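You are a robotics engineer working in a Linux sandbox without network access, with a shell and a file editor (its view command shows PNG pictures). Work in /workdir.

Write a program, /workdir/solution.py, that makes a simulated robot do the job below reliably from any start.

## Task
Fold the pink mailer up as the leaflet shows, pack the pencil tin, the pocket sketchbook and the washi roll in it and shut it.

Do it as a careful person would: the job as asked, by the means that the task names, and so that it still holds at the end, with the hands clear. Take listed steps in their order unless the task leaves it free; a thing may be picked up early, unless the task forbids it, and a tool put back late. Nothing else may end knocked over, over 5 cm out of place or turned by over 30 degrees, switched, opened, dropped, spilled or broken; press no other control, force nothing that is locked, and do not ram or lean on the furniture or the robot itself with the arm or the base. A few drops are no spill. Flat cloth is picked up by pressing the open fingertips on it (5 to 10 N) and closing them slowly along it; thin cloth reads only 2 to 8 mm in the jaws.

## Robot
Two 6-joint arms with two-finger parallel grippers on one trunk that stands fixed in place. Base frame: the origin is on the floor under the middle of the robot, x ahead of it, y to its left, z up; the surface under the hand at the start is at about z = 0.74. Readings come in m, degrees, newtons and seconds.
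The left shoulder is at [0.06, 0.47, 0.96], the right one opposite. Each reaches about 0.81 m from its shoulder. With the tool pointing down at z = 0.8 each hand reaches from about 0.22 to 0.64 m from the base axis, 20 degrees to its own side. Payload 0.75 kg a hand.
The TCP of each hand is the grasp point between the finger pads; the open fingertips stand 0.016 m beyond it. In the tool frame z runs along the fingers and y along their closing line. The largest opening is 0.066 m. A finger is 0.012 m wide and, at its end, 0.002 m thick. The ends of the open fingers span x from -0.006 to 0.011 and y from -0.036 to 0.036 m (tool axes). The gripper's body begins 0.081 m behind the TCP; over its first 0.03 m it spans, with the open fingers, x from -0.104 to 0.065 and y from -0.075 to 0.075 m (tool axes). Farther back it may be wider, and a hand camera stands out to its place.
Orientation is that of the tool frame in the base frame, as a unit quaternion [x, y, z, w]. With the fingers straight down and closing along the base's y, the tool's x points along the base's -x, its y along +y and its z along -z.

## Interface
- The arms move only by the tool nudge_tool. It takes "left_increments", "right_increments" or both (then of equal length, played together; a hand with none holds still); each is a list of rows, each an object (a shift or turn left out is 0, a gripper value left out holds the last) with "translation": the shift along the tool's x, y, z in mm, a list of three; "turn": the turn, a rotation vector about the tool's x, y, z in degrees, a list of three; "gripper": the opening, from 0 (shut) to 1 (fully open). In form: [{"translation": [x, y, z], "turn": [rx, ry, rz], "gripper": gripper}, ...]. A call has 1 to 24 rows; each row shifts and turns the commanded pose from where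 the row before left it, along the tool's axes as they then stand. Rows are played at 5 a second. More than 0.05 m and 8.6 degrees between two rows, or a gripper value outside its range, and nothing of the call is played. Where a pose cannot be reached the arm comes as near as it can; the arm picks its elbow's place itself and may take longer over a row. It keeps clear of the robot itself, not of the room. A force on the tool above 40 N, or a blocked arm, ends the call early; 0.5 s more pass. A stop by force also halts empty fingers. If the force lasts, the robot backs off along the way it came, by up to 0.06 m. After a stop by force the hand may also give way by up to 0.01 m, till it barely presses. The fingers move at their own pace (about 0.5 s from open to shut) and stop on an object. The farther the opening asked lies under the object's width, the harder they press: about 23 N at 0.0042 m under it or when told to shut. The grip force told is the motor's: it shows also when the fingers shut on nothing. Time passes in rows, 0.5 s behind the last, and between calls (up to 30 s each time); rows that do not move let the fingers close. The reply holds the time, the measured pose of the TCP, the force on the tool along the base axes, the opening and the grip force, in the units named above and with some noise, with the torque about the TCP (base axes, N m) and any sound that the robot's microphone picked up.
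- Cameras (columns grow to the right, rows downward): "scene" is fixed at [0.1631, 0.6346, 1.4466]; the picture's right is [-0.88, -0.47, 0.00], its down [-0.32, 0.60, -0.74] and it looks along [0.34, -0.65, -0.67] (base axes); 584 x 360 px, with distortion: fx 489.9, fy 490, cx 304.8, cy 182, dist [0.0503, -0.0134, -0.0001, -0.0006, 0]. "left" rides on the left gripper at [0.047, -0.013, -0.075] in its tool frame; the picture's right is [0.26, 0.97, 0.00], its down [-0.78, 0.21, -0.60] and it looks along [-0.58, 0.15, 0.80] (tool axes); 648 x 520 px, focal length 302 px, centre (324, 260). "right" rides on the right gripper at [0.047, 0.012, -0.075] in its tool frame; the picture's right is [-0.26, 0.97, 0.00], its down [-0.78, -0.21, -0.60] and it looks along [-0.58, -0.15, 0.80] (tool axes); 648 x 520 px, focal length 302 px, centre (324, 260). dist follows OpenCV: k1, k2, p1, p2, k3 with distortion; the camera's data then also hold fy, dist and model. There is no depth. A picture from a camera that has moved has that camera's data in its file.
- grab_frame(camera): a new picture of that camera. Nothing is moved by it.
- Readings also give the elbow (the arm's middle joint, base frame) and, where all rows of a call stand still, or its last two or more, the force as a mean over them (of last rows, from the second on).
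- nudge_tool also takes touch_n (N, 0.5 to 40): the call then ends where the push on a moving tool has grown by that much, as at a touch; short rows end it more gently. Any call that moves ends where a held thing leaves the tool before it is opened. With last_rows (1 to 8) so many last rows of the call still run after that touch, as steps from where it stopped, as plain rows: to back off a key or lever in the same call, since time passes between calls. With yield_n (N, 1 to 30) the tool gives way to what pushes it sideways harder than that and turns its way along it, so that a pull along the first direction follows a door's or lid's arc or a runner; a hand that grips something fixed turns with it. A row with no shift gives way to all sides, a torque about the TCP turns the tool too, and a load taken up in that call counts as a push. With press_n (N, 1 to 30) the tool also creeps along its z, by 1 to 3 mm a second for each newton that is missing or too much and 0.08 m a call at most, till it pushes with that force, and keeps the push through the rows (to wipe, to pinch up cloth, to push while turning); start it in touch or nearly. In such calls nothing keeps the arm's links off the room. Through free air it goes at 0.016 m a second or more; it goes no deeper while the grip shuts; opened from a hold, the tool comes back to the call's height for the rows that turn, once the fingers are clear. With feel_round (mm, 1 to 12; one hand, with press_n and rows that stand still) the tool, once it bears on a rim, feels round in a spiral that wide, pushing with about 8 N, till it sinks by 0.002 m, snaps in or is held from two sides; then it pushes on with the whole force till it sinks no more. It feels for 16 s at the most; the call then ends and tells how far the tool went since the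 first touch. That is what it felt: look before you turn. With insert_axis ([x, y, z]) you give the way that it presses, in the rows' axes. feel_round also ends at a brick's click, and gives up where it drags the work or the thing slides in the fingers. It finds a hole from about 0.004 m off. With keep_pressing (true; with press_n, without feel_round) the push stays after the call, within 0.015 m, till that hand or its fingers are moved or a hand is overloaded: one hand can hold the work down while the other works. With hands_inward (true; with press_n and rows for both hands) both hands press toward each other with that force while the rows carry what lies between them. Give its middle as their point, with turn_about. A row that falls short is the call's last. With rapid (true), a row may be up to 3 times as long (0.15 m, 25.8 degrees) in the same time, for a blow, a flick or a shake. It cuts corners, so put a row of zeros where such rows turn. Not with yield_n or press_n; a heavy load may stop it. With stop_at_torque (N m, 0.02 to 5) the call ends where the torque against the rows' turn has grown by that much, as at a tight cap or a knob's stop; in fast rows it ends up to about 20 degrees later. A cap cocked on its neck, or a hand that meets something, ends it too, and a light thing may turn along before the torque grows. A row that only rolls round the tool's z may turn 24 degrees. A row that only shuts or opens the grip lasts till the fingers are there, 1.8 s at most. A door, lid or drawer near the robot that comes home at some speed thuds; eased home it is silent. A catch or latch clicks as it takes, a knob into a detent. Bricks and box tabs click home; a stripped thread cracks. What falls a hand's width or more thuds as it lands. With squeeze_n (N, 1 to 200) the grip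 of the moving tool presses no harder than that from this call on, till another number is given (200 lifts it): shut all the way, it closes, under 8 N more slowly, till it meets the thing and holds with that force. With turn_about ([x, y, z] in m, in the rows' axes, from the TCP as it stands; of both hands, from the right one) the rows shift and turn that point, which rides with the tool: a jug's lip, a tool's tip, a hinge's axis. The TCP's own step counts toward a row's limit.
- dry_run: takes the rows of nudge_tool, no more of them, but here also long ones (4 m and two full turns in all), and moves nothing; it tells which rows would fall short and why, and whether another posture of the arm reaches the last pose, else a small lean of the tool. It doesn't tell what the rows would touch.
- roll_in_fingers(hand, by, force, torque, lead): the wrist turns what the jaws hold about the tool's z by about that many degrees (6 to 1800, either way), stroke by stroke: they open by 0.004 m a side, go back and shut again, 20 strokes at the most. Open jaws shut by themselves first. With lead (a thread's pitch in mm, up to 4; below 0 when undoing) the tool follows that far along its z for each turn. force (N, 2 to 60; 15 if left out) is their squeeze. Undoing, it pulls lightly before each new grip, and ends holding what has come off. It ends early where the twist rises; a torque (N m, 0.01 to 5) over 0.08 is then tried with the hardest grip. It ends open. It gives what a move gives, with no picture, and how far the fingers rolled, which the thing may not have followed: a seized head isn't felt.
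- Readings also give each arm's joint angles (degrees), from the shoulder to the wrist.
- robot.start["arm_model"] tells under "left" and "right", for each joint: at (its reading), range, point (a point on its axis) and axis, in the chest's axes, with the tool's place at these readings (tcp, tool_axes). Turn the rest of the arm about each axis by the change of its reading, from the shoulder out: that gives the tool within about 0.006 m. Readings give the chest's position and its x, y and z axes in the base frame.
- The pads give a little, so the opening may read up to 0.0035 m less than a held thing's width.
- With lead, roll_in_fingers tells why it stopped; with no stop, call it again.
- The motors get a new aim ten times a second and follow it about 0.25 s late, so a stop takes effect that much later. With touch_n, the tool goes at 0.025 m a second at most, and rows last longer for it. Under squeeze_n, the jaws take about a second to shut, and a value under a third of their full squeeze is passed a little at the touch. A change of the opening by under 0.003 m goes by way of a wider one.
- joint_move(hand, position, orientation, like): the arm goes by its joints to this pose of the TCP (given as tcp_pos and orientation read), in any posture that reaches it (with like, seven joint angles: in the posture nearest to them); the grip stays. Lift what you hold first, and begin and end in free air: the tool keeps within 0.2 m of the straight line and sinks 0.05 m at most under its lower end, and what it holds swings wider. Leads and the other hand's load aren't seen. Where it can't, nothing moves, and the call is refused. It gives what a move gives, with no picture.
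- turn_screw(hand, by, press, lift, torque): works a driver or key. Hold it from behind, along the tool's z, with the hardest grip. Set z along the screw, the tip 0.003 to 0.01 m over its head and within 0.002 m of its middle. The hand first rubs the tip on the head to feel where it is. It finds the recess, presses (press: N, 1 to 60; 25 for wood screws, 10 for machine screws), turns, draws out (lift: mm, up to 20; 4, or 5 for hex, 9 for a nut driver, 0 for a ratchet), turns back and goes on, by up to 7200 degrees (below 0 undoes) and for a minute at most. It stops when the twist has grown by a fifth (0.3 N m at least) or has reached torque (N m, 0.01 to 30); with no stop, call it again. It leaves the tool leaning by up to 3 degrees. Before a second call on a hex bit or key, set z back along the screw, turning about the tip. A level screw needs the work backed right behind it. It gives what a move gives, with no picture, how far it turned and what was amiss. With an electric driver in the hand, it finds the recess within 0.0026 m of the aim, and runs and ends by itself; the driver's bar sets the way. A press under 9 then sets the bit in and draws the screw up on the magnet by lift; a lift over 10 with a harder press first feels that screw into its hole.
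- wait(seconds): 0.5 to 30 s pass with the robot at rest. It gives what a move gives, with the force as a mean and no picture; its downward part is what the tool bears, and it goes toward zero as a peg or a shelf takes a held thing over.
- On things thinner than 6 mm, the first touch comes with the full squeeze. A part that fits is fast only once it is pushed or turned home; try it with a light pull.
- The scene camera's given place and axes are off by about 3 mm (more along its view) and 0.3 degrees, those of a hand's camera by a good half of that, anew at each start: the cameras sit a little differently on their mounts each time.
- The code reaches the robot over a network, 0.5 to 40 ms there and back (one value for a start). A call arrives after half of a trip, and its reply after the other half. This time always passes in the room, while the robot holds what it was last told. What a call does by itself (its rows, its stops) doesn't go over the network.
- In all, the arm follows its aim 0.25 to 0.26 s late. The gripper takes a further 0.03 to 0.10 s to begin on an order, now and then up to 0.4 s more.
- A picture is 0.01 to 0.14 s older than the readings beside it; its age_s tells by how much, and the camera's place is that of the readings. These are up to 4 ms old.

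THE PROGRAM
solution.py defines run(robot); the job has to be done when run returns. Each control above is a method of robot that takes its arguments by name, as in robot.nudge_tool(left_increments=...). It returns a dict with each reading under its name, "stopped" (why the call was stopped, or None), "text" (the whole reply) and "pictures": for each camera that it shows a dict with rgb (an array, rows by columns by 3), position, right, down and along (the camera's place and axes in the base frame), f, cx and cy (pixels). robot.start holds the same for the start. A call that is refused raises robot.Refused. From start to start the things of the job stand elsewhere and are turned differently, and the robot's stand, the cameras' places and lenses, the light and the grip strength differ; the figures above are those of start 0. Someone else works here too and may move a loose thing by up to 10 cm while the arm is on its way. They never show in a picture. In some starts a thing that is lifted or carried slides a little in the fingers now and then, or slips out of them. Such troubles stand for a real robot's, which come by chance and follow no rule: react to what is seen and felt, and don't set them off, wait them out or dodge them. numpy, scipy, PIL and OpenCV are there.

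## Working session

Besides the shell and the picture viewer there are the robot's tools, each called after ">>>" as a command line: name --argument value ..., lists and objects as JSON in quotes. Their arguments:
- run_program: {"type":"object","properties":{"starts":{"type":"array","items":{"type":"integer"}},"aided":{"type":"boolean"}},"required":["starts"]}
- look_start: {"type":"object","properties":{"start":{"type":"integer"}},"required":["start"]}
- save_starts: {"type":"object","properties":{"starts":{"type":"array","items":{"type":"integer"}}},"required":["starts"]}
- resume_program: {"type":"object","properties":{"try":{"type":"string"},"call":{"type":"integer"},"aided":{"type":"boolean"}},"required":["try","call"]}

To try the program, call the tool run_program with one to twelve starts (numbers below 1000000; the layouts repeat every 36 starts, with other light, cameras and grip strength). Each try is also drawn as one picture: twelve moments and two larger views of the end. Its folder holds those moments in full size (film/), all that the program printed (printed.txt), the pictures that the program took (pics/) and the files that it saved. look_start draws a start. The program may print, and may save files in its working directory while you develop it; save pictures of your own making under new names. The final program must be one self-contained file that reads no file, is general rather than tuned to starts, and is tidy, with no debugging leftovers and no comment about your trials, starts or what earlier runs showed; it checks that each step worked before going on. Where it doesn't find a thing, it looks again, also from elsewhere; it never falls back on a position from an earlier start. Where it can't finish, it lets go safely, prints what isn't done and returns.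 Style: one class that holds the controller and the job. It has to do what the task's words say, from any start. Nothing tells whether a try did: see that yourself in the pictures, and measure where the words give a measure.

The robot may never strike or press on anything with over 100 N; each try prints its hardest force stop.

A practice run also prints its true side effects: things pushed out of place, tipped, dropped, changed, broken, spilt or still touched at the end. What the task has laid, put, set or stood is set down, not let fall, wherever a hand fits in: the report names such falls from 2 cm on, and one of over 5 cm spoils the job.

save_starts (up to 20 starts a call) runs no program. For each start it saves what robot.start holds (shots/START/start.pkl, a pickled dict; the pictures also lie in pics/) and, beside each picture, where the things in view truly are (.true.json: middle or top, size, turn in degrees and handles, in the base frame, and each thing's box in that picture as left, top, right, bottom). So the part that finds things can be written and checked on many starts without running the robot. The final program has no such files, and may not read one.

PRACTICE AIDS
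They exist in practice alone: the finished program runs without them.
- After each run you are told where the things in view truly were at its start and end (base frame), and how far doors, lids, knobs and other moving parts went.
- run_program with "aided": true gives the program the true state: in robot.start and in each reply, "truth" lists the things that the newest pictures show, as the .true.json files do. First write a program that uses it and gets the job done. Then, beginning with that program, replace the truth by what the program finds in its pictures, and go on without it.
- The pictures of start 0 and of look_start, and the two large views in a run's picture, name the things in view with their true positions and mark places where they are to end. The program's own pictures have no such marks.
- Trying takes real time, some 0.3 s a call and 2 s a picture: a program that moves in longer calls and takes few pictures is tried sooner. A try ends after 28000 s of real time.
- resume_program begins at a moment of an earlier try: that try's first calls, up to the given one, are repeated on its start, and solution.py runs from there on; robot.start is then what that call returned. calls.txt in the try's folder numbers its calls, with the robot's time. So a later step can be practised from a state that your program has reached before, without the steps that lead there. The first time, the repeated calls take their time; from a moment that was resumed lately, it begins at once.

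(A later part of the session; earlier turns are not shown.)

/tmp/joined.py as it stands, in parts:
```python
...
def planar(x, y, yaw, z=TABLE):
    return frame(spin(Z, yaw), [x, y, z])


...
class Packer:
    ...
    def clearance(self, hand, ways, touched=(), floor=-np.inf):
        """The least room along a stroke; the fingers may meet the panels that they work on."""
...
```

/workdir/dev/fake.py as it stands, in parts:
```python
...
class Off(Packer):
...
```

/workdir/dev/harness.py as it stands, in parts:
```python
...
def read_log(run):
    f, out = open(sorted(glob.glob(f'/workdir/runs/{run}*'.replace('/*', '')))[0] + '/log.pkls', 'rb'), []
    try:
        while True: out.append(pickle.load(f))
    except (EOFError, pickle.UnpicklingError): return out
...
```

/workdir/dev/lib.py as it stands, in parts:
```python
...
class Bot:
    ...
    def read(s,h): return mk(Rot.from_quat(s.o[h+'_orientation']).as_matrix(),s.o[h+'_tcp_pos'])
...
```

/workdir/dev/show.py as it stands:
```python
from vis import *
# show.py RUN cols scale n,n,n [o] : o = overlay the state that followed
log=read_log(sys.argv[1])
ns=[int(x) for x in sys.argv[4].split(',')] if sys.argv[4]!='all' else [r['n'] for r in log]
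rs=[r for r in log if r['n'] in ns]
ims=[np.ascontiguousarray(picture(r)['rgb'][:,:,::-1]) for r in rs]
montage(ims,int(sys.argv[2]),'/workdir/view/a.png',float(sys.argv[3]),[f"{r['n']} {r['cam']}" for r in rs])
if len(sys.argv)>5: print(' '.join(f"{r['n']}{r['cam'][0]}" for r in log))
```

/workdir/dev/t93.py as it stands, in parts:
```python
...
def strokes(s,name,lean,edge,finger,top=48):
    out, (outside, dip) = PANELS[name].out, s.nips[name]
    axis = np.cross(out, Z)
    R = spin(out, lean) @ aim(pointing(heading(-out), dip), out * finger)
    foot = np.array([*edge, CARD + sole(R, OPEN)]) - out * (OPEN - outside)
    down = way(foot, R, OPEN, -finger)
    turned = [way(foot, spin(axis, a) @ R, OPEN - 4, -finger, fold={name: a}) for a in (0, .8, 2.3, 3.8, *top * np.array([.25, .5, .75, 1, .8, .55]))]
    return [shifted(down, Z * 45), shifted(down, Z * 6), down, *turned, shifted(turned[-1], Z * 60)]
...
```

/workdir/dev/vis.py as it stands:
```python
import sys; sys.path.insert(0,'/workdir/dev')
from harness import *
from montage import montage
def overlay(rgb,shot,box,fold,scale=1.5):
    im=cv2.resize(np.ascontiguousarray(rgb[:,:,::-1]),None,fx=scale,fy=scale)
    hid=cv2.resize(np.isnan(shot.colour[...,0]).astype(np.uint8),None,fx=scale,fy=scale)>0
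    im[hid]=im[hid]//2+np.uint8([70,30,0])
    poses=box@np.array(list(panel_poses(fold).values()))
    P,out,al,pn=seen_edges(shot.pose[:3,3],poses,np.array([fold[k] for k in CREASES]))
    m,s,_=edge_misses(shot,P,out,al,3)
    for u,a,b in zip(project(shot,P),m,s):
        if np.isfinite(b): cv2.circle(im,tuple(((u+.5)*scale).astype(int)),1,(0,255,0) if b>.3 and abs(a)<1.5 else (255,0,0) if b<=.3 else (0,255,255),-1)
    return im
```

```bash
cd /workdir/dev; cat > t94.py <<'E'
exec(open('t93.py').read().split('for box in')[0])
def show(s,name,top=48):
  for hand in HANDS:
    for lean in (0,10,-10,20,-20,30,-30,40,-40):
        best=max(((s.clearance(hand,strokes(s,name,lean,e,f,top),[name]),e,f) for e in EDGES[name] for f in (1,-1)))
        if best[0]>0: print('  ',hand[0],lean,round(best[0]),end=';')
  print()
for box in [(260,-110,-90),(280,-110,-90),(300,-110,-90),(320,-110,-90),(340,-110,-90),(370,-110,-90),(300,-170,-90),(340,-200,-90),(370,-200,-90)]:
  s=Off(planar(*box),RLW=14,RIW=20,LIW=16); print(box,end=''); show(s,'front wall')
for top in 44,42,40:
  s=Off(planar(373,-110,-90),BW=71,L=4,RLW=24,RIW=20,LIW=16); print(top,end=''); show(s,'front wall',top)
for box in [(286,-97,-115),(287,-213,-117),(303,-90,-113),(365,-278,-105)]:
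  for name in 'right inner wall','left inner wall','right lid wing':
    s=Off(planar(*box)); print(box,ab(name),end=''); show(s,name)
E
python t94.py; cd ..; python dev/t92.py first LIW RLW | cut -c1-120; grep -a "survey\|place" runs/12[24]_start*/out.txt | grep -a -A1 survey | grep -av "^--" | cut -d/ -f2- | awk '{printf "%s %s", ($2=="survey"? "\n"$1" rear "$5:""), ($2=="place"? $3" "$4" "$5:"")}'
```

```text
(260, -110, -90)
(280, -110, -90)
(300, -110, -90)
(320, -110, -90)
(340, -110, -90)
(370, -110, -90)   l 30 1;   l 40 3;   r 0 17;   r 10 11;   r -10 14;   r 20 7;   r -20 7;   r 30 2;   r -30 5;   r -40 4;
(300, -170, -90)
(340, -200, -90)
(370, -200, -90)   r 0 19;   r 10 21;   r -10 10;   r 20 17;   r -20 3;   r 30 10;   r -30 10;   r 40 4;   r -40 4;
44   l 30 3;   l 40 3;   r -40 3;
42   l 30 5;   l 40 3;   r -20 3;   r 30 3;   r -30 4;   r -40 6;
40   l 30 6;   l 40 3;   r 0 2;   r 10 2;   r -10 2;   r 20 5;   r -20 4;   r 30 6;   r -30 5;   r 40 1;   r -40 9;
(286, -97, -115) RIW   r -20 9;   r -30 10;   r -40 4;
(286, -97, -115) LIW   l 0 2;   l -10 7;   l -20 11;   l -30 5;   l -40 2;
(286, -97, -115) RLW   r 0 9;   r 10 12;   r -10 6;   r 20 14;   r -20 2;   r 30 12;   r 40 4;
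(287, -213, -117) RIW   r -20 1;   r -30 10;   r -40 2;
(287, -213, -117) LIW   r 10 9;   r 20 14;   r -20 3;   r 30 10;   r -30 10;   r 40 2;
(287, -213, -117) RLW   r 0 18;   r 10 8;   r -10 18;   r 20 4;   r -20 14;   r 30 9;   r -30 10;   r 40 4;   r -40 4;
(303, -90, -113) RIW   r 0 0;   r -10 15;   r -20 18;   r -30 11;   r -40 4;
(303, -90, -113) LIW   l 0 1;   l -10 7;   l -20 11;   l -30 5;   l -40 4;
(303, -90, -113) RLW   r 0 4;   r 10 8;   r 20 12;   r 30 12;   r 40 4;
(365, -278, -105) RIW   r 0 11;   r -10 22;   r -20 17;   r -30 10;   r -40 2;
(365, -278, -105) LIW   r 0 11;   r 10 18;   r 20 13;   r 30 7;   r -30 8;   r -40 2;
(365, -278, -105) RLW   r 0 11;   r 10 16;   r -10 5;   r 20 5;   r 40 3;
LIW l 4 118_1 279,-104,-92 18 58.2 [ 2.6 -0.3 -0.1] 6.9 2.2 52.2 [4.5 0.5 1.3] 22 
LIW l 17 118_1 275,-109,-91 18 61.9 [-1.8 -0.2 -0. ] 4.0 2.2 40.1 [ 5.  -4.3 -4.3] 10 
LIW l 34 122_12 281,-109,-91 18 63.9 [-1.9  0.8 -0.2] 4.0 2.2 60.5 [-1.8  1.2 -0.3] 12 
LIW l 34 124_35 308,-91,-113 18 62.7 [-3.5  1.7 -0.3] 4.0 2.2 60.0 [-2.9  1.3  0.2] 11 
LIW l 34 124_35 309,-89,-113 18 60.2 [-2.4 -0.6  0.1] 5.7 2.2 60.5 [-0.6 -0.8  0.2] 16 
LIW l 50 118_18 340,-108,-90 18 62.7 [-0.7  0.7  0.7] 4.0 2.2 57.2 [-0.9  0.7  0.4] 17 
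LIW l 50 120_15 318,-108,-89 18 61.9 [-0.8  0.4 -0.5] 4.0 2.2 57.2 [-0.6  0.3 -0.7] 11 
LIW l 50 120_15 319,-109,-89 18 60.1 [-1.1 -0.6 -0.3] 4.9 2.2 56.8 [ 0.1 -0.1 -0.1] 25 
LIW l 50 120_5 314,-104,-91 18 60.8 [-0.7 -0.7 -0.2] 4.0 2.2 57.1 [-0.8 -0.6 -0.5] 18 
LIW l 50 122_16 317,-109,-90 18 61.1 [-1.3  0.9  0. ] 4.0 2.2 60.1 [0.  0.8 0.4] 9(!12) 
LIW l 50 122_16 317,-109,-90 18 61.7 [-0.9 -0.2  0.1] 4.1 2.2 59.4 [ 0.1 -0.4  0.5] 21 
LIW l 50 122_18 340,-109,-90 18 62.6 [-0.4 -1.3  0.8] 4.0 2.2 57.1 [-0.8 -1.2  0.5] 10 
LIW l 50 122_18 340,-110,-90 18 59.8 [0.9 0.2 0.9] 5.6 2.2 56.1 [ 0.9 -0.3  0.4] 23 
LIW l 50 122_28 405,-74,-89 18 63.9 [-2.4  0.9 -0.5] 4.0 2.2 60.0 [-2.3  1.  -0.3] 15 
LIW l 64 118_0 369,-108,-90 18 57.3 [-1.  -1.1  0.5] 4.0 2.2 56.9 [ 0.7 -1.5 -0. ] 15 
LIW l 64 118_13 340,-110,-90 18 59.6 [-1.3 -0.4 -0.3] 4.0 2.2 57.0 [-0.8 -0.7 -1. ] 17 
LIW l 64 118_7 364,-108,-89 18 64.1 [-2.   1.   1.4] 4.0 2.2 60.1 [-1.   0.4  1.5] 15 
LIW l 64 120_0 366,-111,-89 18 57.2 [-0.5 -0.7  0.5] 4.0 2.2 56.8 [ 1.4 -1.1 -0.2] 14 
LIW l 64 120_13 340,-110,-90 18 61.2 [ 0.1 -0.4 -0.5] 4.0 2.2 56.9 [-0.3 -0.5 -0.9] 16 
LIW l 64 120_20 367,-109,-90 18 64.7 [-1.3  0.4 -0.8] 4.0 2.2 60.2 [-0.9  0.2 -1. ] 10 
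LIW l 64 120_20 368,-110,-89 18 60.7 [-1.4  1.3 -1. ] 7.7 2.2 60.1 [ 0.1  1.  -1. ] 11 
LIW l 64 120_20 369,-109,-89 18 60.9 [-1.7  0.2 -0.8] 7.4 2.2 59.4 [-0.3  0.  -0.7] 19 
LIW l 64 120_7 364,-110,-90 18 64.3 [-1.6  0.5  1.3] 4.0 2.2 59.9 [-0.9  0.   1.3] 11 
LIW l 64 120_7 366,-112,-89 18 61.4 [0.1 0.9 1.2] 7.3 2.2 59.5 [1.1 0.5 1. ] 20 
LIW l 64 122_10 343,-120,-90 18 65.1 [-2.1  0.9 -0.5] 4.0 2.2 60.3 [-1.4 -0.2 -0.9] 15 
LIW l 64 122_33 348,-122,-91 18 63.8 [-0.9  0.5 -1.1] 4.0 2.2 60.2 [-0.6  0.  -0.7] 12 
LIW l 64 122_6 368,-125,-90 18 62.1 [-1.2  0.9 -0.5] 4.0 2.2 56.8 [-1.2  0.4 -1.3] 15 
LIW l 64 124_23 340,-110,-90 18 62.8 [-0.3  0.6  1.2] 4.0 2.2 57.2 [-0.2 -0.1  0.6] 10 
LIW l 64 124_23 342,-114,-89 18 63.5 [-1.4  1.6  1.1] 5.8 2.2 57.0 [0.7 1.  1. ] 22 
LIW l 64 124_24 364,-120,-90 18 64.3 [-1.1 -0.3 -1.8] 4.0 2.2 60.0 [-1.3 -0.5 -1.6] 13 SHORT
LIW l 64 124_25 333,-111,-90 18 58.9 [-0.2 -1.4 -1.4] 4.0 2.2 56.9 [ 0.2 -1.6 -1.7] 10 
LIW l 64 124_25 334,-112,-90 18 61.1 [-1.2 -0.4 -1.4] 1.9 2.2 56.7 [-0.5 -1.6 -1.3] 25 
LIW l 64 124_29 368,-110,-90 18 62.0 [-2.4  0.2 -0.7] 4.0 2.2 60.1 [-1.8 -0.  -0.5] 16 
LIW l 64 124_30 368,-110,-90 18 63.1 [-1.6  0.5  0.4] 4.0 2.2 60.0 [-0.4  0.3  0.6] 16 
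LIW r -17 122_8 280,-167,-90 18 61.0 [-1.9  1.8  0.4] 4.0 2.2 57.8 [0.2 0.6 0.2] 10(!13) 
LIW r -17 122_8 283,-169,-89 18 58.7 [-0.7  0.8  0.2] 4.0 2.2 55.4 [ 1.3 -0.2 -0.3] 19(!23) 
LIW r 4 118_12 277,-111,-90 18 63.4 [ 0.8 -1.5 -0.4] 4.0 2.2 57.4 [ 1.6 -1.6 -0.5] 21 SHORT
LIW r 4 118_3 305,-124,-90 18 60.8 [0.5 1.8 1.6] 4.0 2.2 58.2 [2.4 1.3 1.8] 15 
LIW r 4 118_4 351,-168,-91 18 61.7 [-0.2  0.4 -0.2] 4.0 2.2 61.3 [ 2.6 -0.6  0.2] 14 
LIW r 4 118_9 303,-118,-90 18 60.6 [-0.7  1.1  0.8] 4.0 2.2 57.4 [0.2 0.6 0.4] 14 
LIW r 4 120_1 275,-110,-91 18 63.7 [ 1.3  1.  -0.2] 4.0 2.2 57.5 [ 2.8  0.2 -0.3] 14(!18) 
LIW r 4 120_14 252,-109,-91 18 61.5 [2.1 0.2 1.3] 4.0 2.2 61.1 [3.4 0.7 1.8] 89(!16) 
LIW r 4 120_22 299,-181,-90 18 59.6 [ 0.4 -0.5  0.8] 4.0 2.2 58.2 [0.9 0.1 0.7] 17 
LIW r 4 120_3 304,-124,-90 18 60.4 [-0.7 -1.2  1.6] 4.0 2.2 57.7 [ 0.3 -1.2  1.7] 14 
LIW r 4 120_4 361,-174,-90 18 61.3 [ 0.4 -0.7 -0.2] 4.0 2.2 57.9 [ 1.5 -1.2 -0.5] 15 
LIW r 4 122_11 363,-221,-90 18 62.1 [ 0.6 -1.6 -0.3] 4.0 2.2 57.9 [ 1.2 -1.9 -0.4] 12 
LIW r 4 122_17 333,-156,-90 18 62.3 [ 0.3 -0.6 -0.8] 4.0 2.2 57.4 [ 0.5 -1.2 -0.9] 14(!17) 
LIW r 4 122_9 299,-120,-90 18 62.1 [-0.5  0.5  0.6] 4.0 2.2 57.8 [-0.1 -0.3  0.3] 13(!16) 
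LIW r 4 124_21 367,-177,-90 18 62.7 [-0.3  0.1  0.9] 4.0 2.2 58.2 [-0.9  0.6  0.8] 17 
LIW r 4 124_32 319,-171,-90 18 61.3 [ 0.6 -0.1 -0.1] 4.0 2.2 58.0 [ 1.9 -0.4 -0.2] 17 
LIW r 5 118_1 275,-115,-92 13.9 40.7 [-2.3 -3.1  2.3] 4.9 2.9 40.7 [-2.3 -3.1  2.3] 7(!12) 
LIW r 17 124_26 371,-145,-90 18 63.2 [-0.2 -0.3 -0.2] 4.0 2.2 61.1 [ 1.8 -0.7  0.4] 15 
LIW r 50 120_19 333,-221,-118 18 64.9 [-0.5  0.2 -0. ] 4.0 2.2 59.9 [-0.5 -1.2  0.3] 13 
LIW r 64 122_2 369,-130,-90 18 60.8 [-2.  -1.8  1.3] 4.0 2.2 56.7 [-0.8 -3.   0.6] 10(!14) 
LIW r 64 122_2 372,-132,-89 15.1 57.0 [-2.1 -3.6  2. ] 3.8 2.2 56.2 [-1.9 -3.4  0.8] 23(!28) 
LIW r 64 124_27 372,-131,-90 18 65.1 [ 0.9  0.9 -0.1] 4.0 2.2 60.2 [ 1.2 -0.5 -0.1] 11 
RLW r -4 120_19 333,-225,-118 18 60.7 [-0.2  0.4 -0.4] 4.0 2.2 51.4 [ 2.3  0.9 -1.7] 20 
RLW r 17 118_12 279,-133,-86 18 61.8 [ 0.9 -0.7  0.7] 4.0 2.2 50.0 [ 4.9 -0.2 -0.8] 17 
RLW r 17 120_14 253,-115,-89 14.5 62.3 [ 0.9 -1.   2. ] 4.0 2.2 49.9 [2.3 0.  0.7] 19 
RLW r 17 120_22 300,-182,-90 18 61.1 [-0.5  1.4 -0.1] 4.0 2.2 50.9 [ 3.9  1.5 -1.1] 18 
RLW r 17 122_8 286,-171,-87 18 60.8 [ 2.1 -1.7 -0.3] 4.0 2.2 50.0 [ 4.6 -1.4 -1.6] 18 
RLW r 17 124_32 322,-175,-89 18 62.0 [ 1.1 -2.3 -1.8] 4.0 2.2 50.4 [ 5.4 -1.8 -2.7] 14 
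RLW r 34 118_1 280,-108,-92 18 60.6 [2.6 0.2 1.4] 4.0 2.2 49.9 [ 6.4  0.5 -0.1] 18 
RLW r 34 118_3 306,-126,-89 17.4 62.1 [ 0.6 -1.1  2.3] 4.0 2.2 50.0 [ 5.  -0.8  0.6] 17 
RLW r 34 118_4 351,-171,-90 18 61.3 [ 2.7 -2.3 -0.8] 4.0 2.2 50.0 [ 6.4 -1.6 -2.1] 17 
RLW r 34 118_9 304,-119,-89 18 62.8 [ 1.3 -1.2 -1.2] 4.0 2.2 50.8 [ 4.7 -0.9 -2.8] 16 
RLW r 34 120_1 276,-113,-90 18 62.0 [1.7 1.5 1. ] 4.0 2.2 50.2 [ 5.9  1.7 -0.5] 14 
RLW r 34 120_15 321,-108,-89 18 61.5 [2.3 1.3 0.6] 4.0 2.2 50.2 [ 5.7  1.6 -0.1] 18 
RLW r 34 120_3 306,-125,-88 16.9 62.2 [ 1.1 -0.7  1.9] 4.0 2.2 50.1 [ 5.2 -0.4  0.4] 16 
RLW r 34 120_4 363,-176,-89 18 61.8 [ 2.  -2.6 -1. ] 4.0 2.2 49.6 [ 6.2 -2.  -2.2] 17 
RLW r 34 120_5 314,-105,-91 18 60.5 [ 0.9 -1.5 -1.6] 4.0 2.2 50.0 [ 5.1 -1.2 -2.9] 18 
RLW r 34 122_11 364,-223,-89 18 62.2 [ 2.  -1.6  0.5] 4.0 2.2 50.0 [ 5.1 -1.3 -1. ] 14 
RLW r 34 122_12 281,-112,-91 18 60.9 [ 2.2 -1.1 -0.8] 4.0 2.2 50.4 [ 5.6 -0.7 -2.5] 18 
RLW r 34 122_16 317,-110,-90 18 61.5 [ 1.2 -0.6 -0.8] 4.0 2.2 50.1 [ 4.4 -0.8 -2.2] 14 
RLW r 34 122_17 334,-159,-90 18 62.5 [1.2 1.  0.2] 4.0 2.2 50.1 [ 5.9  0.4 -1.2] 14 
RLW r 34 122_9 301,-122,-89 18 62.4 [ 1.  -2.3 -1.6] 4.0 2.2 50.0 [ 4.6 -2.3 -2.8] 16 
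RLW r 34 124_21 368,-177,-90 18 58.9 [-0.4  0.5  1.4] 4.0 2.2 49.7 [2.8 0.4 0.2] 16 
RLW r 34 124_26 370,-148,-90 18 60.4 [ 0.9 -2.7 -0.4] 4.0 2.2 50.0 [ 4.6 -2.5 -1.6] 14 
RLW r 34 124_35 311,-88,-113 18 60.5 [ 2.9 -0.5  0.2] 4.0 2.2 50.0 [ 4.6  0.4 -1.6] 17 
RLW r 50 118_0 371,-109,-89 18 61.3 [1.2 1.4 1. ] 4.0 2.2 50.1 [ 5.   1.6 -0.3] 18 SHORT
RLW r 50 118_13 340,-110,-90 18 58.5 [ 3.   1.1 -0.1] 4.0 2.2 49.7 [ 5.8  0.6 -1.6] 16 
RLW r 50 118_18 340,-109,-90 18 63.3 [ 1.6 -0.3 -1.1] 4.0 2.2 50.1 [ 5.8 -0.2 -2.5] 17 
RLW r 50 118_7 366,-109,-89 18 61.0 [3.9 1.8 1.9] 4.0 2.2 49.7 [ 6.8  1.2 -0.1] 17 
RLW r 50 120_0 368,-112,-89 18 60.4 [2.5 0.6 1. ] 4.0 2.2 49.7 [ 6.   0.6 -0.7] 17 SHORT
RLW r 50 120_13 341,-111,-90 18 61.5 [ 0.9 -0.6 -0.3] 4.0 2.2 50.2 [ 4.5 -0.7 -1.8] 16 
RLW r 50 120_20 368,-107,-89 18 61.3 [3.9 0.1 0.2] 4.0 2.2 49.8 [ 7.2  0.4 -1.5] 16 
RLW r 50 120_7 367,-112,-89 18 61.3 [2.6 0.9 1.8] 4.0 2.2 49.9 [ 6.2  0.3 -0.2] 13 
RLW r 50 122_10 346,-122,-89 18 61.5 [ 1.2  1.3 -0.3] 4.0 2.2 49.7 [ 5.   1.1 -1.6] 17 
RLW r 50 122_18 340,-111,-90 18 61.1 [ 1.3 -2.5 -1.1] 4.0 2.2 49.8 [ 4.9 -2.2 -2.1] 16 
RLW r 50 122_2 381,-130,-85 18 60.8 [ 1.6  0.3 -0.1] 4.0 2.2 49.7 [ 4.8  0.3 -1.3] 17 SHORT
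RLW r 50 122_33 350,-125,-90 18 58.9 [ 1.6 -0.4  0.3] 4.0 2.2 49.9 [ 4.3 -0.7 -1.1] 13 
RLW r 50 122_6 368,-127,-90 18 61.1 [1.6 0.6 0.4] 4.0 2.2 49.9 [ 5.9  0.7 -1. ] 17 
RLW r 50 124_23 343,-114,-89 18 61.8 [1.2 1.7 1.5] 4.0 2.2 50.1 [ 4.9  1.4 -0. ] 19 
RLW r 50 124_24 354,-119,-88 18 61.6 [1.1 0.9 1.1] 4.0 2.2 49.8 [ 4.9  0.7 -0.6] 17 SHORT
RLW r 50 124_25 336,-113,-89 18 61.0 [ 1.5 -0.4 -0.9] 4.0 2.2 49.9 [ 5.4 -0.1 -2.3] 17 
RLW r 50 124_27 376,-133,-89 18 60.4 [1.2 0.5 0.5] 4.0 2.2 50.1 [ 5.1  0.1 -1. ] 13 
RLW r 50 124_29 369,-110,-90 18 60.6 [1.5 0.4 2. ] 4.0 2.2 49.9 [ 4.7 -0.2  0.6] 12 
RLW r 50 124_30 370,-111,-89 18 59.4 [2.9 1.2 0.7] 4.0 2.2 49.8 [ 5.4  0.8 -1.1] 16 
RLW r 64 122_28 405,-74,-89 18 61.8 [2.2 0.9 0.3] 4.0 2.2 39.5 [ 1.6 -2.9 -4.4] 8 SHORT
RLW r 64 122_28 401,-72,-88 18 60.2 [4.1 1.7 0.7] 4.8 2.9 49.6 [ 6.8  2.  -1.3] 22 SHORT

122_start10/out.txt:39 rear 628.4  [ 345. -125.]
122_start11/out.txt:41 rear 645.3  [ 360. -220.]
122_start12/out.txt:41 rear 562.7  [ 280. -110.]
122_start16/out.txt:44 rear 596.6  [ 315. -110.]
122_start17/out.txt:43 rear 611.5  [ 330. -155.]
122_start18/out.txt:41 rear 622.2  [ 340. -110.]
122_start2/out.txt:45 rear 655.5  [ 370. -130.]
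122_start28/out.txt:41 rear 559.5  [405. -75.] 
122_start33/out.txt:40 rear 699.8  [ 345. -120.]
122_start6/out.txt:43 rear 670.2  [ 365. -125.]
122_start8/out.txt:40 rear 563.0  [ 280. -170.]
122_start9/out.txt:42 rear 582.8  [ 300. -120.]
124_start21/out.txt:39 rear 646.7  [ 365. -175.]
124_start23/out.txt:41 rear 621.9  [ 340. -110.]
124_start24/out.txt:39 rear 646.5  [ 365. -120.]
124_start25/out.txt:44 rear 620.0  [ 335. -110.]
124_start26/out.txt:44 rear 652.4  [ 370. -150.]
124_start27/out.txt:41 rear 674.2  [ 370. -130.]
124_start29/out.txt:45 rear 652.7  [ 370. -110.]
124_start30/out.txt:43 rear 677.2  [ 370. -110.]
124_start31/out.txt:40 rear 562.6 
124_start32/out.txt:41 rear 601.9  [ 320. -175.]
124_start34/out.txt:47 rear 565.4 
124_start35/out.txt:40 rear 585.2  [ 300. -110.]
```

```bash
cd /workdir; grep -a -v "^[0-9]* \. \|travel" runs/124_start26/out.txt | awk '$1>=380 && $1<=575' | cut -c1-190; echo; grep -a -v "^[0-9]* \. \|travel" runs/124_start35/out.txt | awk '$1>=635 && $1<=682' | cut -c1-250; sed -n '/def look/,$p' src/b_sight.py
```

```text
382 LOOK 1097/1232 (342,-15,-91) d(0,2,-1) FW=83 LWT=86(!80) LIW=94(!99) err 0.1 -0.3 -0.3
382 MARK STAGE roll the right wall over 863s cpu52 rss361
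382 MARK folding the right outer wall 863s cpu52 rss361
382 plan right 5.0 hold [-77.7   0.   67. ] [ 40.7   0.  -91.4]
382 tool [-37.5  -0.  -92.7]
392 pressed [-1.   1.1  1.8] [ -7.1  -6.1 -18.8]
400 LOOK 449/1077 (331,31,-90) d(-46,-11,0) FW=91(!83) BW=81(!86) L=-44(!-49) RFE=97 RBE=104 ROW=-10 RWT=16 RIW=25(!18) err 9.7 -10.5 4.5
400 LOOK 1046/1167 (342,39,-95) d(-54,-0,-4) ROW=2 RWT=-7 RIW=24(!18) err 0.6 -0.1 -0.2
400 MARK folding the right outer wall 902s cpu58 rss361
400 plan right 5.0 hold [-75.6  -2.9  67.9] [ 40.7   0.  -91.4]
400 tool [-37.5  -0.  -92.7]
409 pressed [-6.5 -6.2  3.5] [-3.  -2.1 -0.9]
417 LOOK 1151/1257 (346,36,-95) d(3,4,0) ROW=1 RWT=-1 RIW=16 err 0.5 -0.1 -0.2
417 MARK folding the right outer wall 935s cpu60 rss361
417 plan right 5.0 hold [-75.6  -2.9  67.9] [ 40.7   0.  -91.4]
417 tool [-37.5  -0.  -92.7]
424 pressed [-2.4 -2.4  1. ] [-1.6 -2.1 -1. ]
432 LOOK 1138/1265 (349,31,-95) d(5,3,0) ROW=2 RWT=-10 RIW=18 err 0.6 0.1 -0.1
432 AGAIN folding the right outer wall: it did not hold
437 LOOK 1135/1252 (348,31,-95) d(0,-0,-0)  err 0.7 -0.3 -0.1
437 MARK folding the right outer wall 971s cpu63 rss361
437 plan right 5.0 hold [-75.6  -2.9  67.9] [ 40.7   0.  -91.4]
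437 tool [-37.5  -0.  -92.7]
444 pressed [-2.9 -2.1  1.3] [-1.8 -1.5 -1.5]
452 LOOK 1130/1248 (351,25,-95) d(5,3,0) ROW=3 RWT=-16 RIW=24 err 0.2 -0.5 -0.1
452 MARK folding the right outer wall 1001s cpu66 rss361
452 plan right 5.0 hold [-75.6  -2.9  67.9] [ 40.7   0.  -91.4]
452 tool [-37.5  -0.  -92.7]
459 pressed [-3.7 -2.1  2. ] [-1.4 -1.4 -1. ]
467 LOOK 1130/1254 (354,20,-94) d(5,3,0) ROW=3(!0) RWT=-20(!-2) RIW=27 err 0.6 -0.2 0.0
467 MARK folding the right outer wall 1030s cpu68 rss361
467 plan right 5.0 hold [-75.6  -2.9  67.9] [ 40.7   0.  -91.4]
467 tool [-37.5  -0.  -92.7]
474 pressed [-2.7 -1.7  1. ] [-0.1 -2.5 -1. ]
482 LOOK 1125/1254 (358,14,-94) d(6,4,0) ROW=4(!0) RWT=-22(!-1) RIW=28 err -0.0 -0.2 0.4
482 AGAIN folding the right outer wall: it did not hold
487 LOOK 1123/1265 (358,13,-94) d(0,-0,-0) ROW=3(!0) RWT=-21(!-1) err 0.4 -0.4 0.3
487 MARK folding the right outer wall 1064s cpu71 rss361
487 plan right 5.0 hold [-75.6  -2.9  67.9] [ 40.7   0.  -91.4]
487 tool [-37.5  -0.  -92.7]
494 pressed [-1.9 -0.5  1. ] [-0.9 -0.7 -0.8]
502 LOOK 1135/1263 (361,8,-94) d(5,4,-0) ROW=4(!0) RWT=-22(!-1) RIW=29 err 0.1 -0.2 0.3
502 MARK folding the right outer wall 1091s cpu73 rss361
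502 plan right 5.0 hold [-75.6  -2.9  67.9] [ 40.7   0.  -91.4]
502 tool [-37.5  -0.  -92.7]
511 pressed [-5.5 -2.5  1.9] [-3.5 -1.5 -1.3]
519 LOOK 1163/1375 (366,4,-93) d(4,6,1) ROW=2 RWT=-14 RIW=28(!16) err 0.2 -0.3 0.1
519 MARK folding the right outer wall 1124s cpu76 rss361
519 plan right 5.0 hold [-77.7   0.   67. ] [ 40.7   0.  -91.4]
519 tool [-37.5  -0.  -92.7]
526 pressed [-1.2  0.3 -0. ] [-1.4 -1.6 -0.4]
534 LOOK 1109/1236 (366,3,-93) d(1,0,0) LWT=85(!89) LIW=93(!90) ROW=42 RWT=-9(!1) RIW=29(!18) err 0.7 0.1 0.1
534 MARK locking the right wall 1156s cpu78 rss361
534 plan right 5.0 hold [-77.7   0.   67. ] [ 40.7   0.  -91.4]
538 SLIPPED [-3.8 -4.4 -8.4]
542 SLIPPED [-2.2 -0.6 -8.3]
546 SLIPPED [-3.  -1.6 -8.4]
547 TROUBLE the left hand finds no hold
554 LOOK 1139/1294 (369,-6,-94) d(9,3,-0) LWT=85(!89) LIW=93(!90) ROW=39 RWT=-4(!1) RIW=23(!18) err 0.9 -0.5 -0.1
554 MARK locking the right wall 1183s cpu79 rss361
554 plan right 5.0 hold [-77.7   0.   67. ] [ 40.7   0.  -91.4]
564 rolled 32.4 [0.6 4.3 2.5] RIW=59 ROW=89 RWT=94 RBE=89 RFE=90 BW=85 FW=84
567 released 8.4 [-0.4  3.7  4.8] RIW=109 ROW=90 RWT=71 RBE=90 RFE=90 BW=85 FW=84
567 seat 4.0 [80.  8. 32.] [  0.   71.9 -69.5] [76.  24.  68.5] [ 51.2 -13.7 -84.8] [85.9  8.2 50.5]
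572 seated free 8.4 21.6 RIW=109 ROW=90 RWT=71 RBE=90 RFE=90 BW=85 FW=84

636 LOOK 390/499 (349,1,-94) d(-0,0,-0) L=16 err 0.0 0.2 -0.0
636 room right lid 3.3
644 on lid [ 2.2  2.1 -3.1] LLW=100 TF=88 FW=83 RLW=103 L=92
646 shut 37.0 [ 5.8  1.1 -3.5] LLW=100 RLW=103 L=92 FW=89 TF=88
655 LOOK 365/643 (349,1,-94) d(-0,0,0) L=87(!92) TF=88 RWT=86(!79) RIW=94(!100) err -0.2 0.1 0.2
655 LOOK 365/643 (349,1,-94) d(-0,0,0) L=87(!92) TF=88 RWT=86(!79) RIW=94(!100) err -0.2 0.1 0.2
661 LOOK 374/631 (348,2,-94) d(-2,-1,-0) L=90 TF=45(!88) RWT=86(!79) RIW=94(!100) err -1.4 -0.5 0.0
661 LOOK 374/631 (348,2,-94) d(-2,-1,-0) L=90 TF=45(!88) RWT=86(!79) RIW=94(!100) err -1.4 -0.5 0.0
666 LOOK 394/682 (349,1,-94) d(-0,-1,-0) L=102(!92) TF=86 RWT=86(!79) RIW=94(!100) err -0.2 0.3 0.0
666 LOOK 394/682 (349,1,-94) d(-0,-1,-0) L=102(!92) TF=86 RWT=86(!79) RIW=94(!100) err -0.2 0.3 0.0
671 LOOK 324/557 (348,2,-94) d(-1,-2,-1) FW=115(!89) L=90 TF=19(!88) RLW=94(!103) RWT=86(!79) RIW=94(!100) err -1.2 -0.6 -0.0
671 LOOK 324/557 (348,2,-94) d(-1,-2,-1) FW=115(!89) L=90 TF=19(!88) RLW=94(!103) RWT=86(!79) RIW=94(!100) err -1.2 -0.6 -0.0
671 AGAIN the mailer is not seen as it should be
676 LOOK 373/707 (349,1,-94) d(-0,0,-0) L=88(!92) RWT=86(!79) RIW=94(!100) err -0.3 0.2 0.0
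676 LOOK 373/707 (349,1,-94) d(-0,0,-0) L=88(!92) RWT=86(!79) RIW=94(!100) err -0.3 0.2 0.0
681 LOOK 388/753 (349,1,-94) d(-1,1,-0) L=88(!92) RWT=86(!79) RIW=94(!100) err -0.8 0.7 0.0
681 LOOK 388/753 (349,1,-94) d(-1,1,-0) L=88(!92) RWT=86(!79) RIW=94(!100) err -0.8 0.7 0.0
    def look(self, *moved):
        """Measures where the mailer is and how far its creases are folded; the moved ones may be far off."""
        fixed = [f'{side} {part}' for side in self.latched for part in SIDE_WALL]
        for azimuths, doubt in ((25, 0, 50), 0), ((-20, 60, -45), 0), ((25, 0, 50), 8), ((60, -20, -45), 24):
            creases = np.array([.3 if name in fixed else doubt + (16 if name in moved else 1.5 if abs(self.fold[name]) < 3 else 4) for name in CREASES])
            for hand in HANDS:
                if hand != self.holding:
                    self.view(hand, np.array([0, 25, 40]), [90 + SIDE[hand] * (90 - a) for a in azimuths], (35, 44, 53, 25), (310, 360, 420))
            shots = list(map(self.shot, CAMERAS))
            play = [[.05] * 3 + [.3] * 3 if camera == 'scene' else [.4] * 3 + [2] * 3 if camera == self.holding else [.15] * 3 + [.7] * 3
                    for camera in CAMERAS]
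            spreads = np.r_[3, 8, 8, creases, np.ravel(play)]
            for far in False, True:
                box, fold = fit_outline(shots, self.box, self.fold, np.r_[4, 10, 10, creases * (creases > 3)], far)
                fit = fit_edges(shots, box, fold, spreads, (8, 6, 4, 3, 3))
                for name in moved:
                    if fit.found[name] @ [1, -.7] < 0:
                        others = [fit_edges(shots, fit.box, {**fit.fold, name: a}, spreads, (8, 5, 3, 3))
                                  for a in np.arange(0, self.fold[name] + doubt * 3 + 25, 15)]
                        fit = max([fit] + others, key=lambda fit: sum(fit.found.values()) @ [1, -.5])
                agree, in_view = sum(fit.found.values())
                self.checked(fit, moved)
                if agree > max(100, .6 * in_view):
                    self.box, self.fold = fit.box, fit.fold
                    return
            self.box = box
        raise Halt('the mailer is not seen as it should be')
```

```bash
cd /workdir; ./o 124_start26 382 394 | cut -c1-170; echo; ./o 124_start26 452 461 | cut -c1-170; echo;  ./o 124_start26 519 528 | cut -c1-170; cd dev; python - <<'E'
from harness import *
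L=read_log('124_start26'); print([(e['n'],e['cam'][0]) for e in L if 395<e['n']<470])
L=read_log('124_start35'); print([(e['n'],e['cam'][0]) for e in L if 640<e['n']<670])
E
```

```text
382 LOOK 1097/1232 (342,-15,-91) d(0,2,-1) FW=83 LWT=86(!80) LIW=94(!99) err 0.1 -0.3 -0.3
382 MARK STAGE roll the right wall over 863s rss361
382 MARK folding the right outer wall 863s rss361
382 plan right 5.0 hold [-77.7 0. 67. ] [40.7 0. -91.4]
382 tool [-37.5 -0. -92.7]
382 travel left 30 14 26
383 . l 24 F [-1.5 3. 1. ] ask [0. 0. 0.] tip [-95.2 1.3 145.4] miss [-1.9 1.3 5. ] gap 5.0 bias [-0.1 -0.2 -0. ]
384 . l 3 F [-1.7 3.1 1. ] ask [0. 0. 0.] tip [-92.4 2.1 140.3] miss [1. 2.1 -0.1] gap 0.0 bias [-0.1 -0.2 -0. ]
385 . l 3 F [-0.3 -0.3 2.2] ask [0. 0. 0.] tip [-81.8 0.7 76.8] miss [-2. 0.7 -0. ] gap 0.0 bias [-0.1 -0.3 0. ]
386 . l 1 F [-2.5 3.2 1.4] ask [0. 0. 0.] tip [-78.6 0.5 76.9] miss [1.2 0.5 0.1] gap 0.0 bias [-0.1 -0.3 0. ]
387 . l 4 F [-1.5 3.5 10.9] ask [0. 0. -8.] tip [-75.9 0.8 66.6] miss [1.8 0.8 -0.4] gap 0.0 bias [-0.1 -0.3 0. ]
388 . l 1 F [0.5 -0.4 19.9] ask [0. 0. -16.] tip [-75.9 0.7 66. ] miss [1.8 0.7 -1. ] gap 0.0 bias [-0.1 -0.3 0. ]
388 travel right 30 14 5
389 . r 6 F [0.7 -0.4 2.3] ask [0. 0. 0.] tip [183.5 -20.7 68.5] miss [-0.3 -0.7 -0.8] gap 66.3 bias [-0.3 0.1 -0.3]
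390 . r 2 F [0.8 0.4 0.8] ask [0. 0. 0.] tip [184.9 -20.7 22.3] miss [1.1 -0.7 -2. ] gap 66.3 bias [-0.4 0.1 -0.3]
391 . r 1 F [1.4 1.2 -3.4] ask [0. 0. 0.] tip [183.7 -20.5 24.9] miss [-0.1 -0.5 0.6] gap 66.3 bias [-0.4 0.1 -0.3]
392 . r 22 F [-2.8 -5.9 1.9] ask [0. 1.3 -0.7] tip [33. -18.9 118.9] miss [-1. 1.1 1.8] gap 31.0 bias [-0.4 0.1 -0.3]
392 pressed [-1. 1.1 1.8] [-7.1 -6.1 -18.8]
393 . r 11 F [0.4 -0.1 -3.7] ask [0. 0. 0.] tip [129. -19. 154.8] miss [-1.9 1. 2.7] gap 65.8 bias [-0.4 0.1 -0.3]
394 . l 3 F [-0.1 -0.7 -3.2] ask [0. 0. 0.] tip [-83.1 -5.5 58.1] miss [2. 1.1 0.4] gap 0.0 bias [-0.1 -0.3 0. ]

452 LOOK 1130/1248 (351,25,-95) d(5,3,0) ROW=3 RWT=-16 RIW=24 err 0.2 -0.5 -0.1
452 MARK folding the right outer wall 1001s rss361
452 plan right 5.0 hold [-75.6 -2.9 67.9] [40.7 0. -91.4]
452 tool [-37.5 -0. -92.7]
452 travel left 40 14 3
453 . l 4 F [0.3 0. 1.3] ask [0. 0. 0.] tip [-91.8 -3.6 140.2] miss [-0.6 -0.7 -1.1] gap 44.7 bias [-0.1 -0.3 -0. ]
454 . l 3 F [0.6 0.3 1. ] ask [0. 0. 0.] tip [-78.6 -2.7 78.3] miss [-0.9 0.2 0.6] gap 27.1 bias [-0.1 -0.3 -0. ]
455 . l 4 F [-1.8 3. 16.5] ask [0. 0. -8.] tip [-76.5 -4.4 67.7] miss [-0.8 -1.5 -0.3] gap 6.8 bias [-0.1 -0.3 -0. ]
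456 . l 1 F [-1.2 1.9 20.4] ask [0. 0. -16.] tip [-76.9 -4.2 67. ] miss [-1.3 -1.4 -1. ] gap 0.1 bias [-0.1 -0.3 -0. ]
456 travel right 26 14 6
457 . r 7 F [0.6 0.6 1.9] ask [0. 0. 0.] tip [184.9 -21.7 59.6] miss [-1. -1.7 -1.3] gap 65.6 bias [-0.3 0.1 -0.3]
458 . r 2 F [0.2 -0.2 3.2] ask [0. 0. 0.] tip [185.8 -20.9 16.3] miss [-0.1 -0.9 0.5] gap 65.6 bias [-0.3 0.1 -0.3]
459 . r 22 F [-3.7 -5.6 0.1] ask [0.1 1.4 -0.5] tip [40.3 -22.1 122.8] miss [-3.7 -2.1 2. ] gap 29.8 bias [-0.3 0.1 -0.3]
459 pressed [-3.7 -2.1 2. ] [-1.4 -1.4 -1. ]
460 . r 11 F [-0.8 0.1 -2.9] ask [0. 0. 0.] tip [140.4 -18.9 147.7] miss [-0.6 1.1 2.4] gap 65.7 bias [-0.3 0.1 -0.3]
461 . l 3 F [2.5 -1.2 -3.5] ask [0. 0. 0.] tip [-75.8 -3.8 79.3] miss [1.2 0.4 2.3] gap 0.1 bias [-0.1 -0.3 -0. ]

519 LOOK 1163/1375 (366,4,-93) d(4,6,1) ROW=2 RWT=-14 RIW=28(!16) err 0.2 -0.3 0.1
519 MARK folding the right outer wall 1124s rss361
519 plan right 5.0 hold [-77.7 0. 67. ] [40.7 0. -91.4]
519 tool [-37.5 -0. -92.7]
519 travel left 22 14 8
520 . l 9 F [-0.5 0.3 1. ] ask [0. 0. 0.] tip [-93.8 -0.7 138.7] miss [-0.5 -0.7 -1.7] gap 20.7 bias [-0.1 -0.1 -0.1]
521 . l 3 F [0.5 0. 1.7] ask [0. 0. 0.] tip [-81. -1.1 75.8] miss [-1.2 -1.1 -1. ] gap 0.2 bias [-0.1 -0.1 -0.1]
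522 . l 4 F [-4.8 7.5 16.9] ask [0. 0. -8.] tip [-79.1 -1.7 67. ] miss [-1.4 -1.7 -0. ] gap 0.2 bias [-0.1 -0.1 -0.1]
523 . l 1 F [-3. 4.2 20.4] ask [0. 0. -16.] tip [-79.2 -1.7 66.7] miss [-1.5 -1.7 -0.3] gap 0.2 bias [-0.1 -0.1 -0.1]
523 travel right 29 14 6
524 . r 7 F [0.4 0. 2.3] ask [0. 0. 0.] tip [184.6 -18.5 63.1] miss [-0.2 1.5 -1.2] gap 66.1 bias [-0.4 0. -0.1]
525 . r 2 F [1.5 0.5 2. ] ask [0. 0. 0.] tip [184.8 -19.4 19.3] miss [0. 0.6 0. ] gap 66.1 bias [-0.3 -0. -0.1]
526 . r 22 F [-4.2 -6.1 0.6] ask [0.1 1.4 -0.6] tip [37.9 -19.7 118.9] miss [-1.2 0.3 -0. ] gap 29.7 bias [-0.3 -0. -0.1]
526 pressed [-1.2 0.3 -0. ] [-1.4 -1.6 -0.4]
527 . r 11 F [0.9 -0.5 -2.8] ask [0. 0. 0.] tip [136.4 -19.8 149. ] miss [0.5 0.2 0.3] gap 65.5 bias [-0.3 -0. -0.1]
528 . l 3 F [1.6 -1.1 -2.8] ask [0. 0. 0.] tip [-78.2 -0.8 78.3] miss [0.7 0.8 1.7] gap 0.2 bias [-0.1 -0.1 -0.1]
[(398, 's'), (399, 'l'), (400, 'r'), (415, 's'), (416, 'l'), (417, 'r'), (430, 's'), (431, 'l'), (432, 'r'), (435, 's'), (436, 'l'), (437, 'r'), (450, 's'), (451, 'l'), (452, 'r'), (465, 's'), (466, 'l'), (467, 'r')]
[(644, 's'), (646, 's'), (653, 's'), (654, 'l'), (655, 'r'), (659, 's'), (660, 'l'), (661, 'r'), (664, 's'), (665, 'l'), (666, 'r'), (669, 's')]
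```

```bash
cd /workdir/dev; python show.py 124_start26 3 0.8 380,398,400,430,452,517; cp ../view/a.png ../view/b.png; python show.py 124_start35 3 0.8 653,654,655,659,660,661
```

```text
(no output)
```

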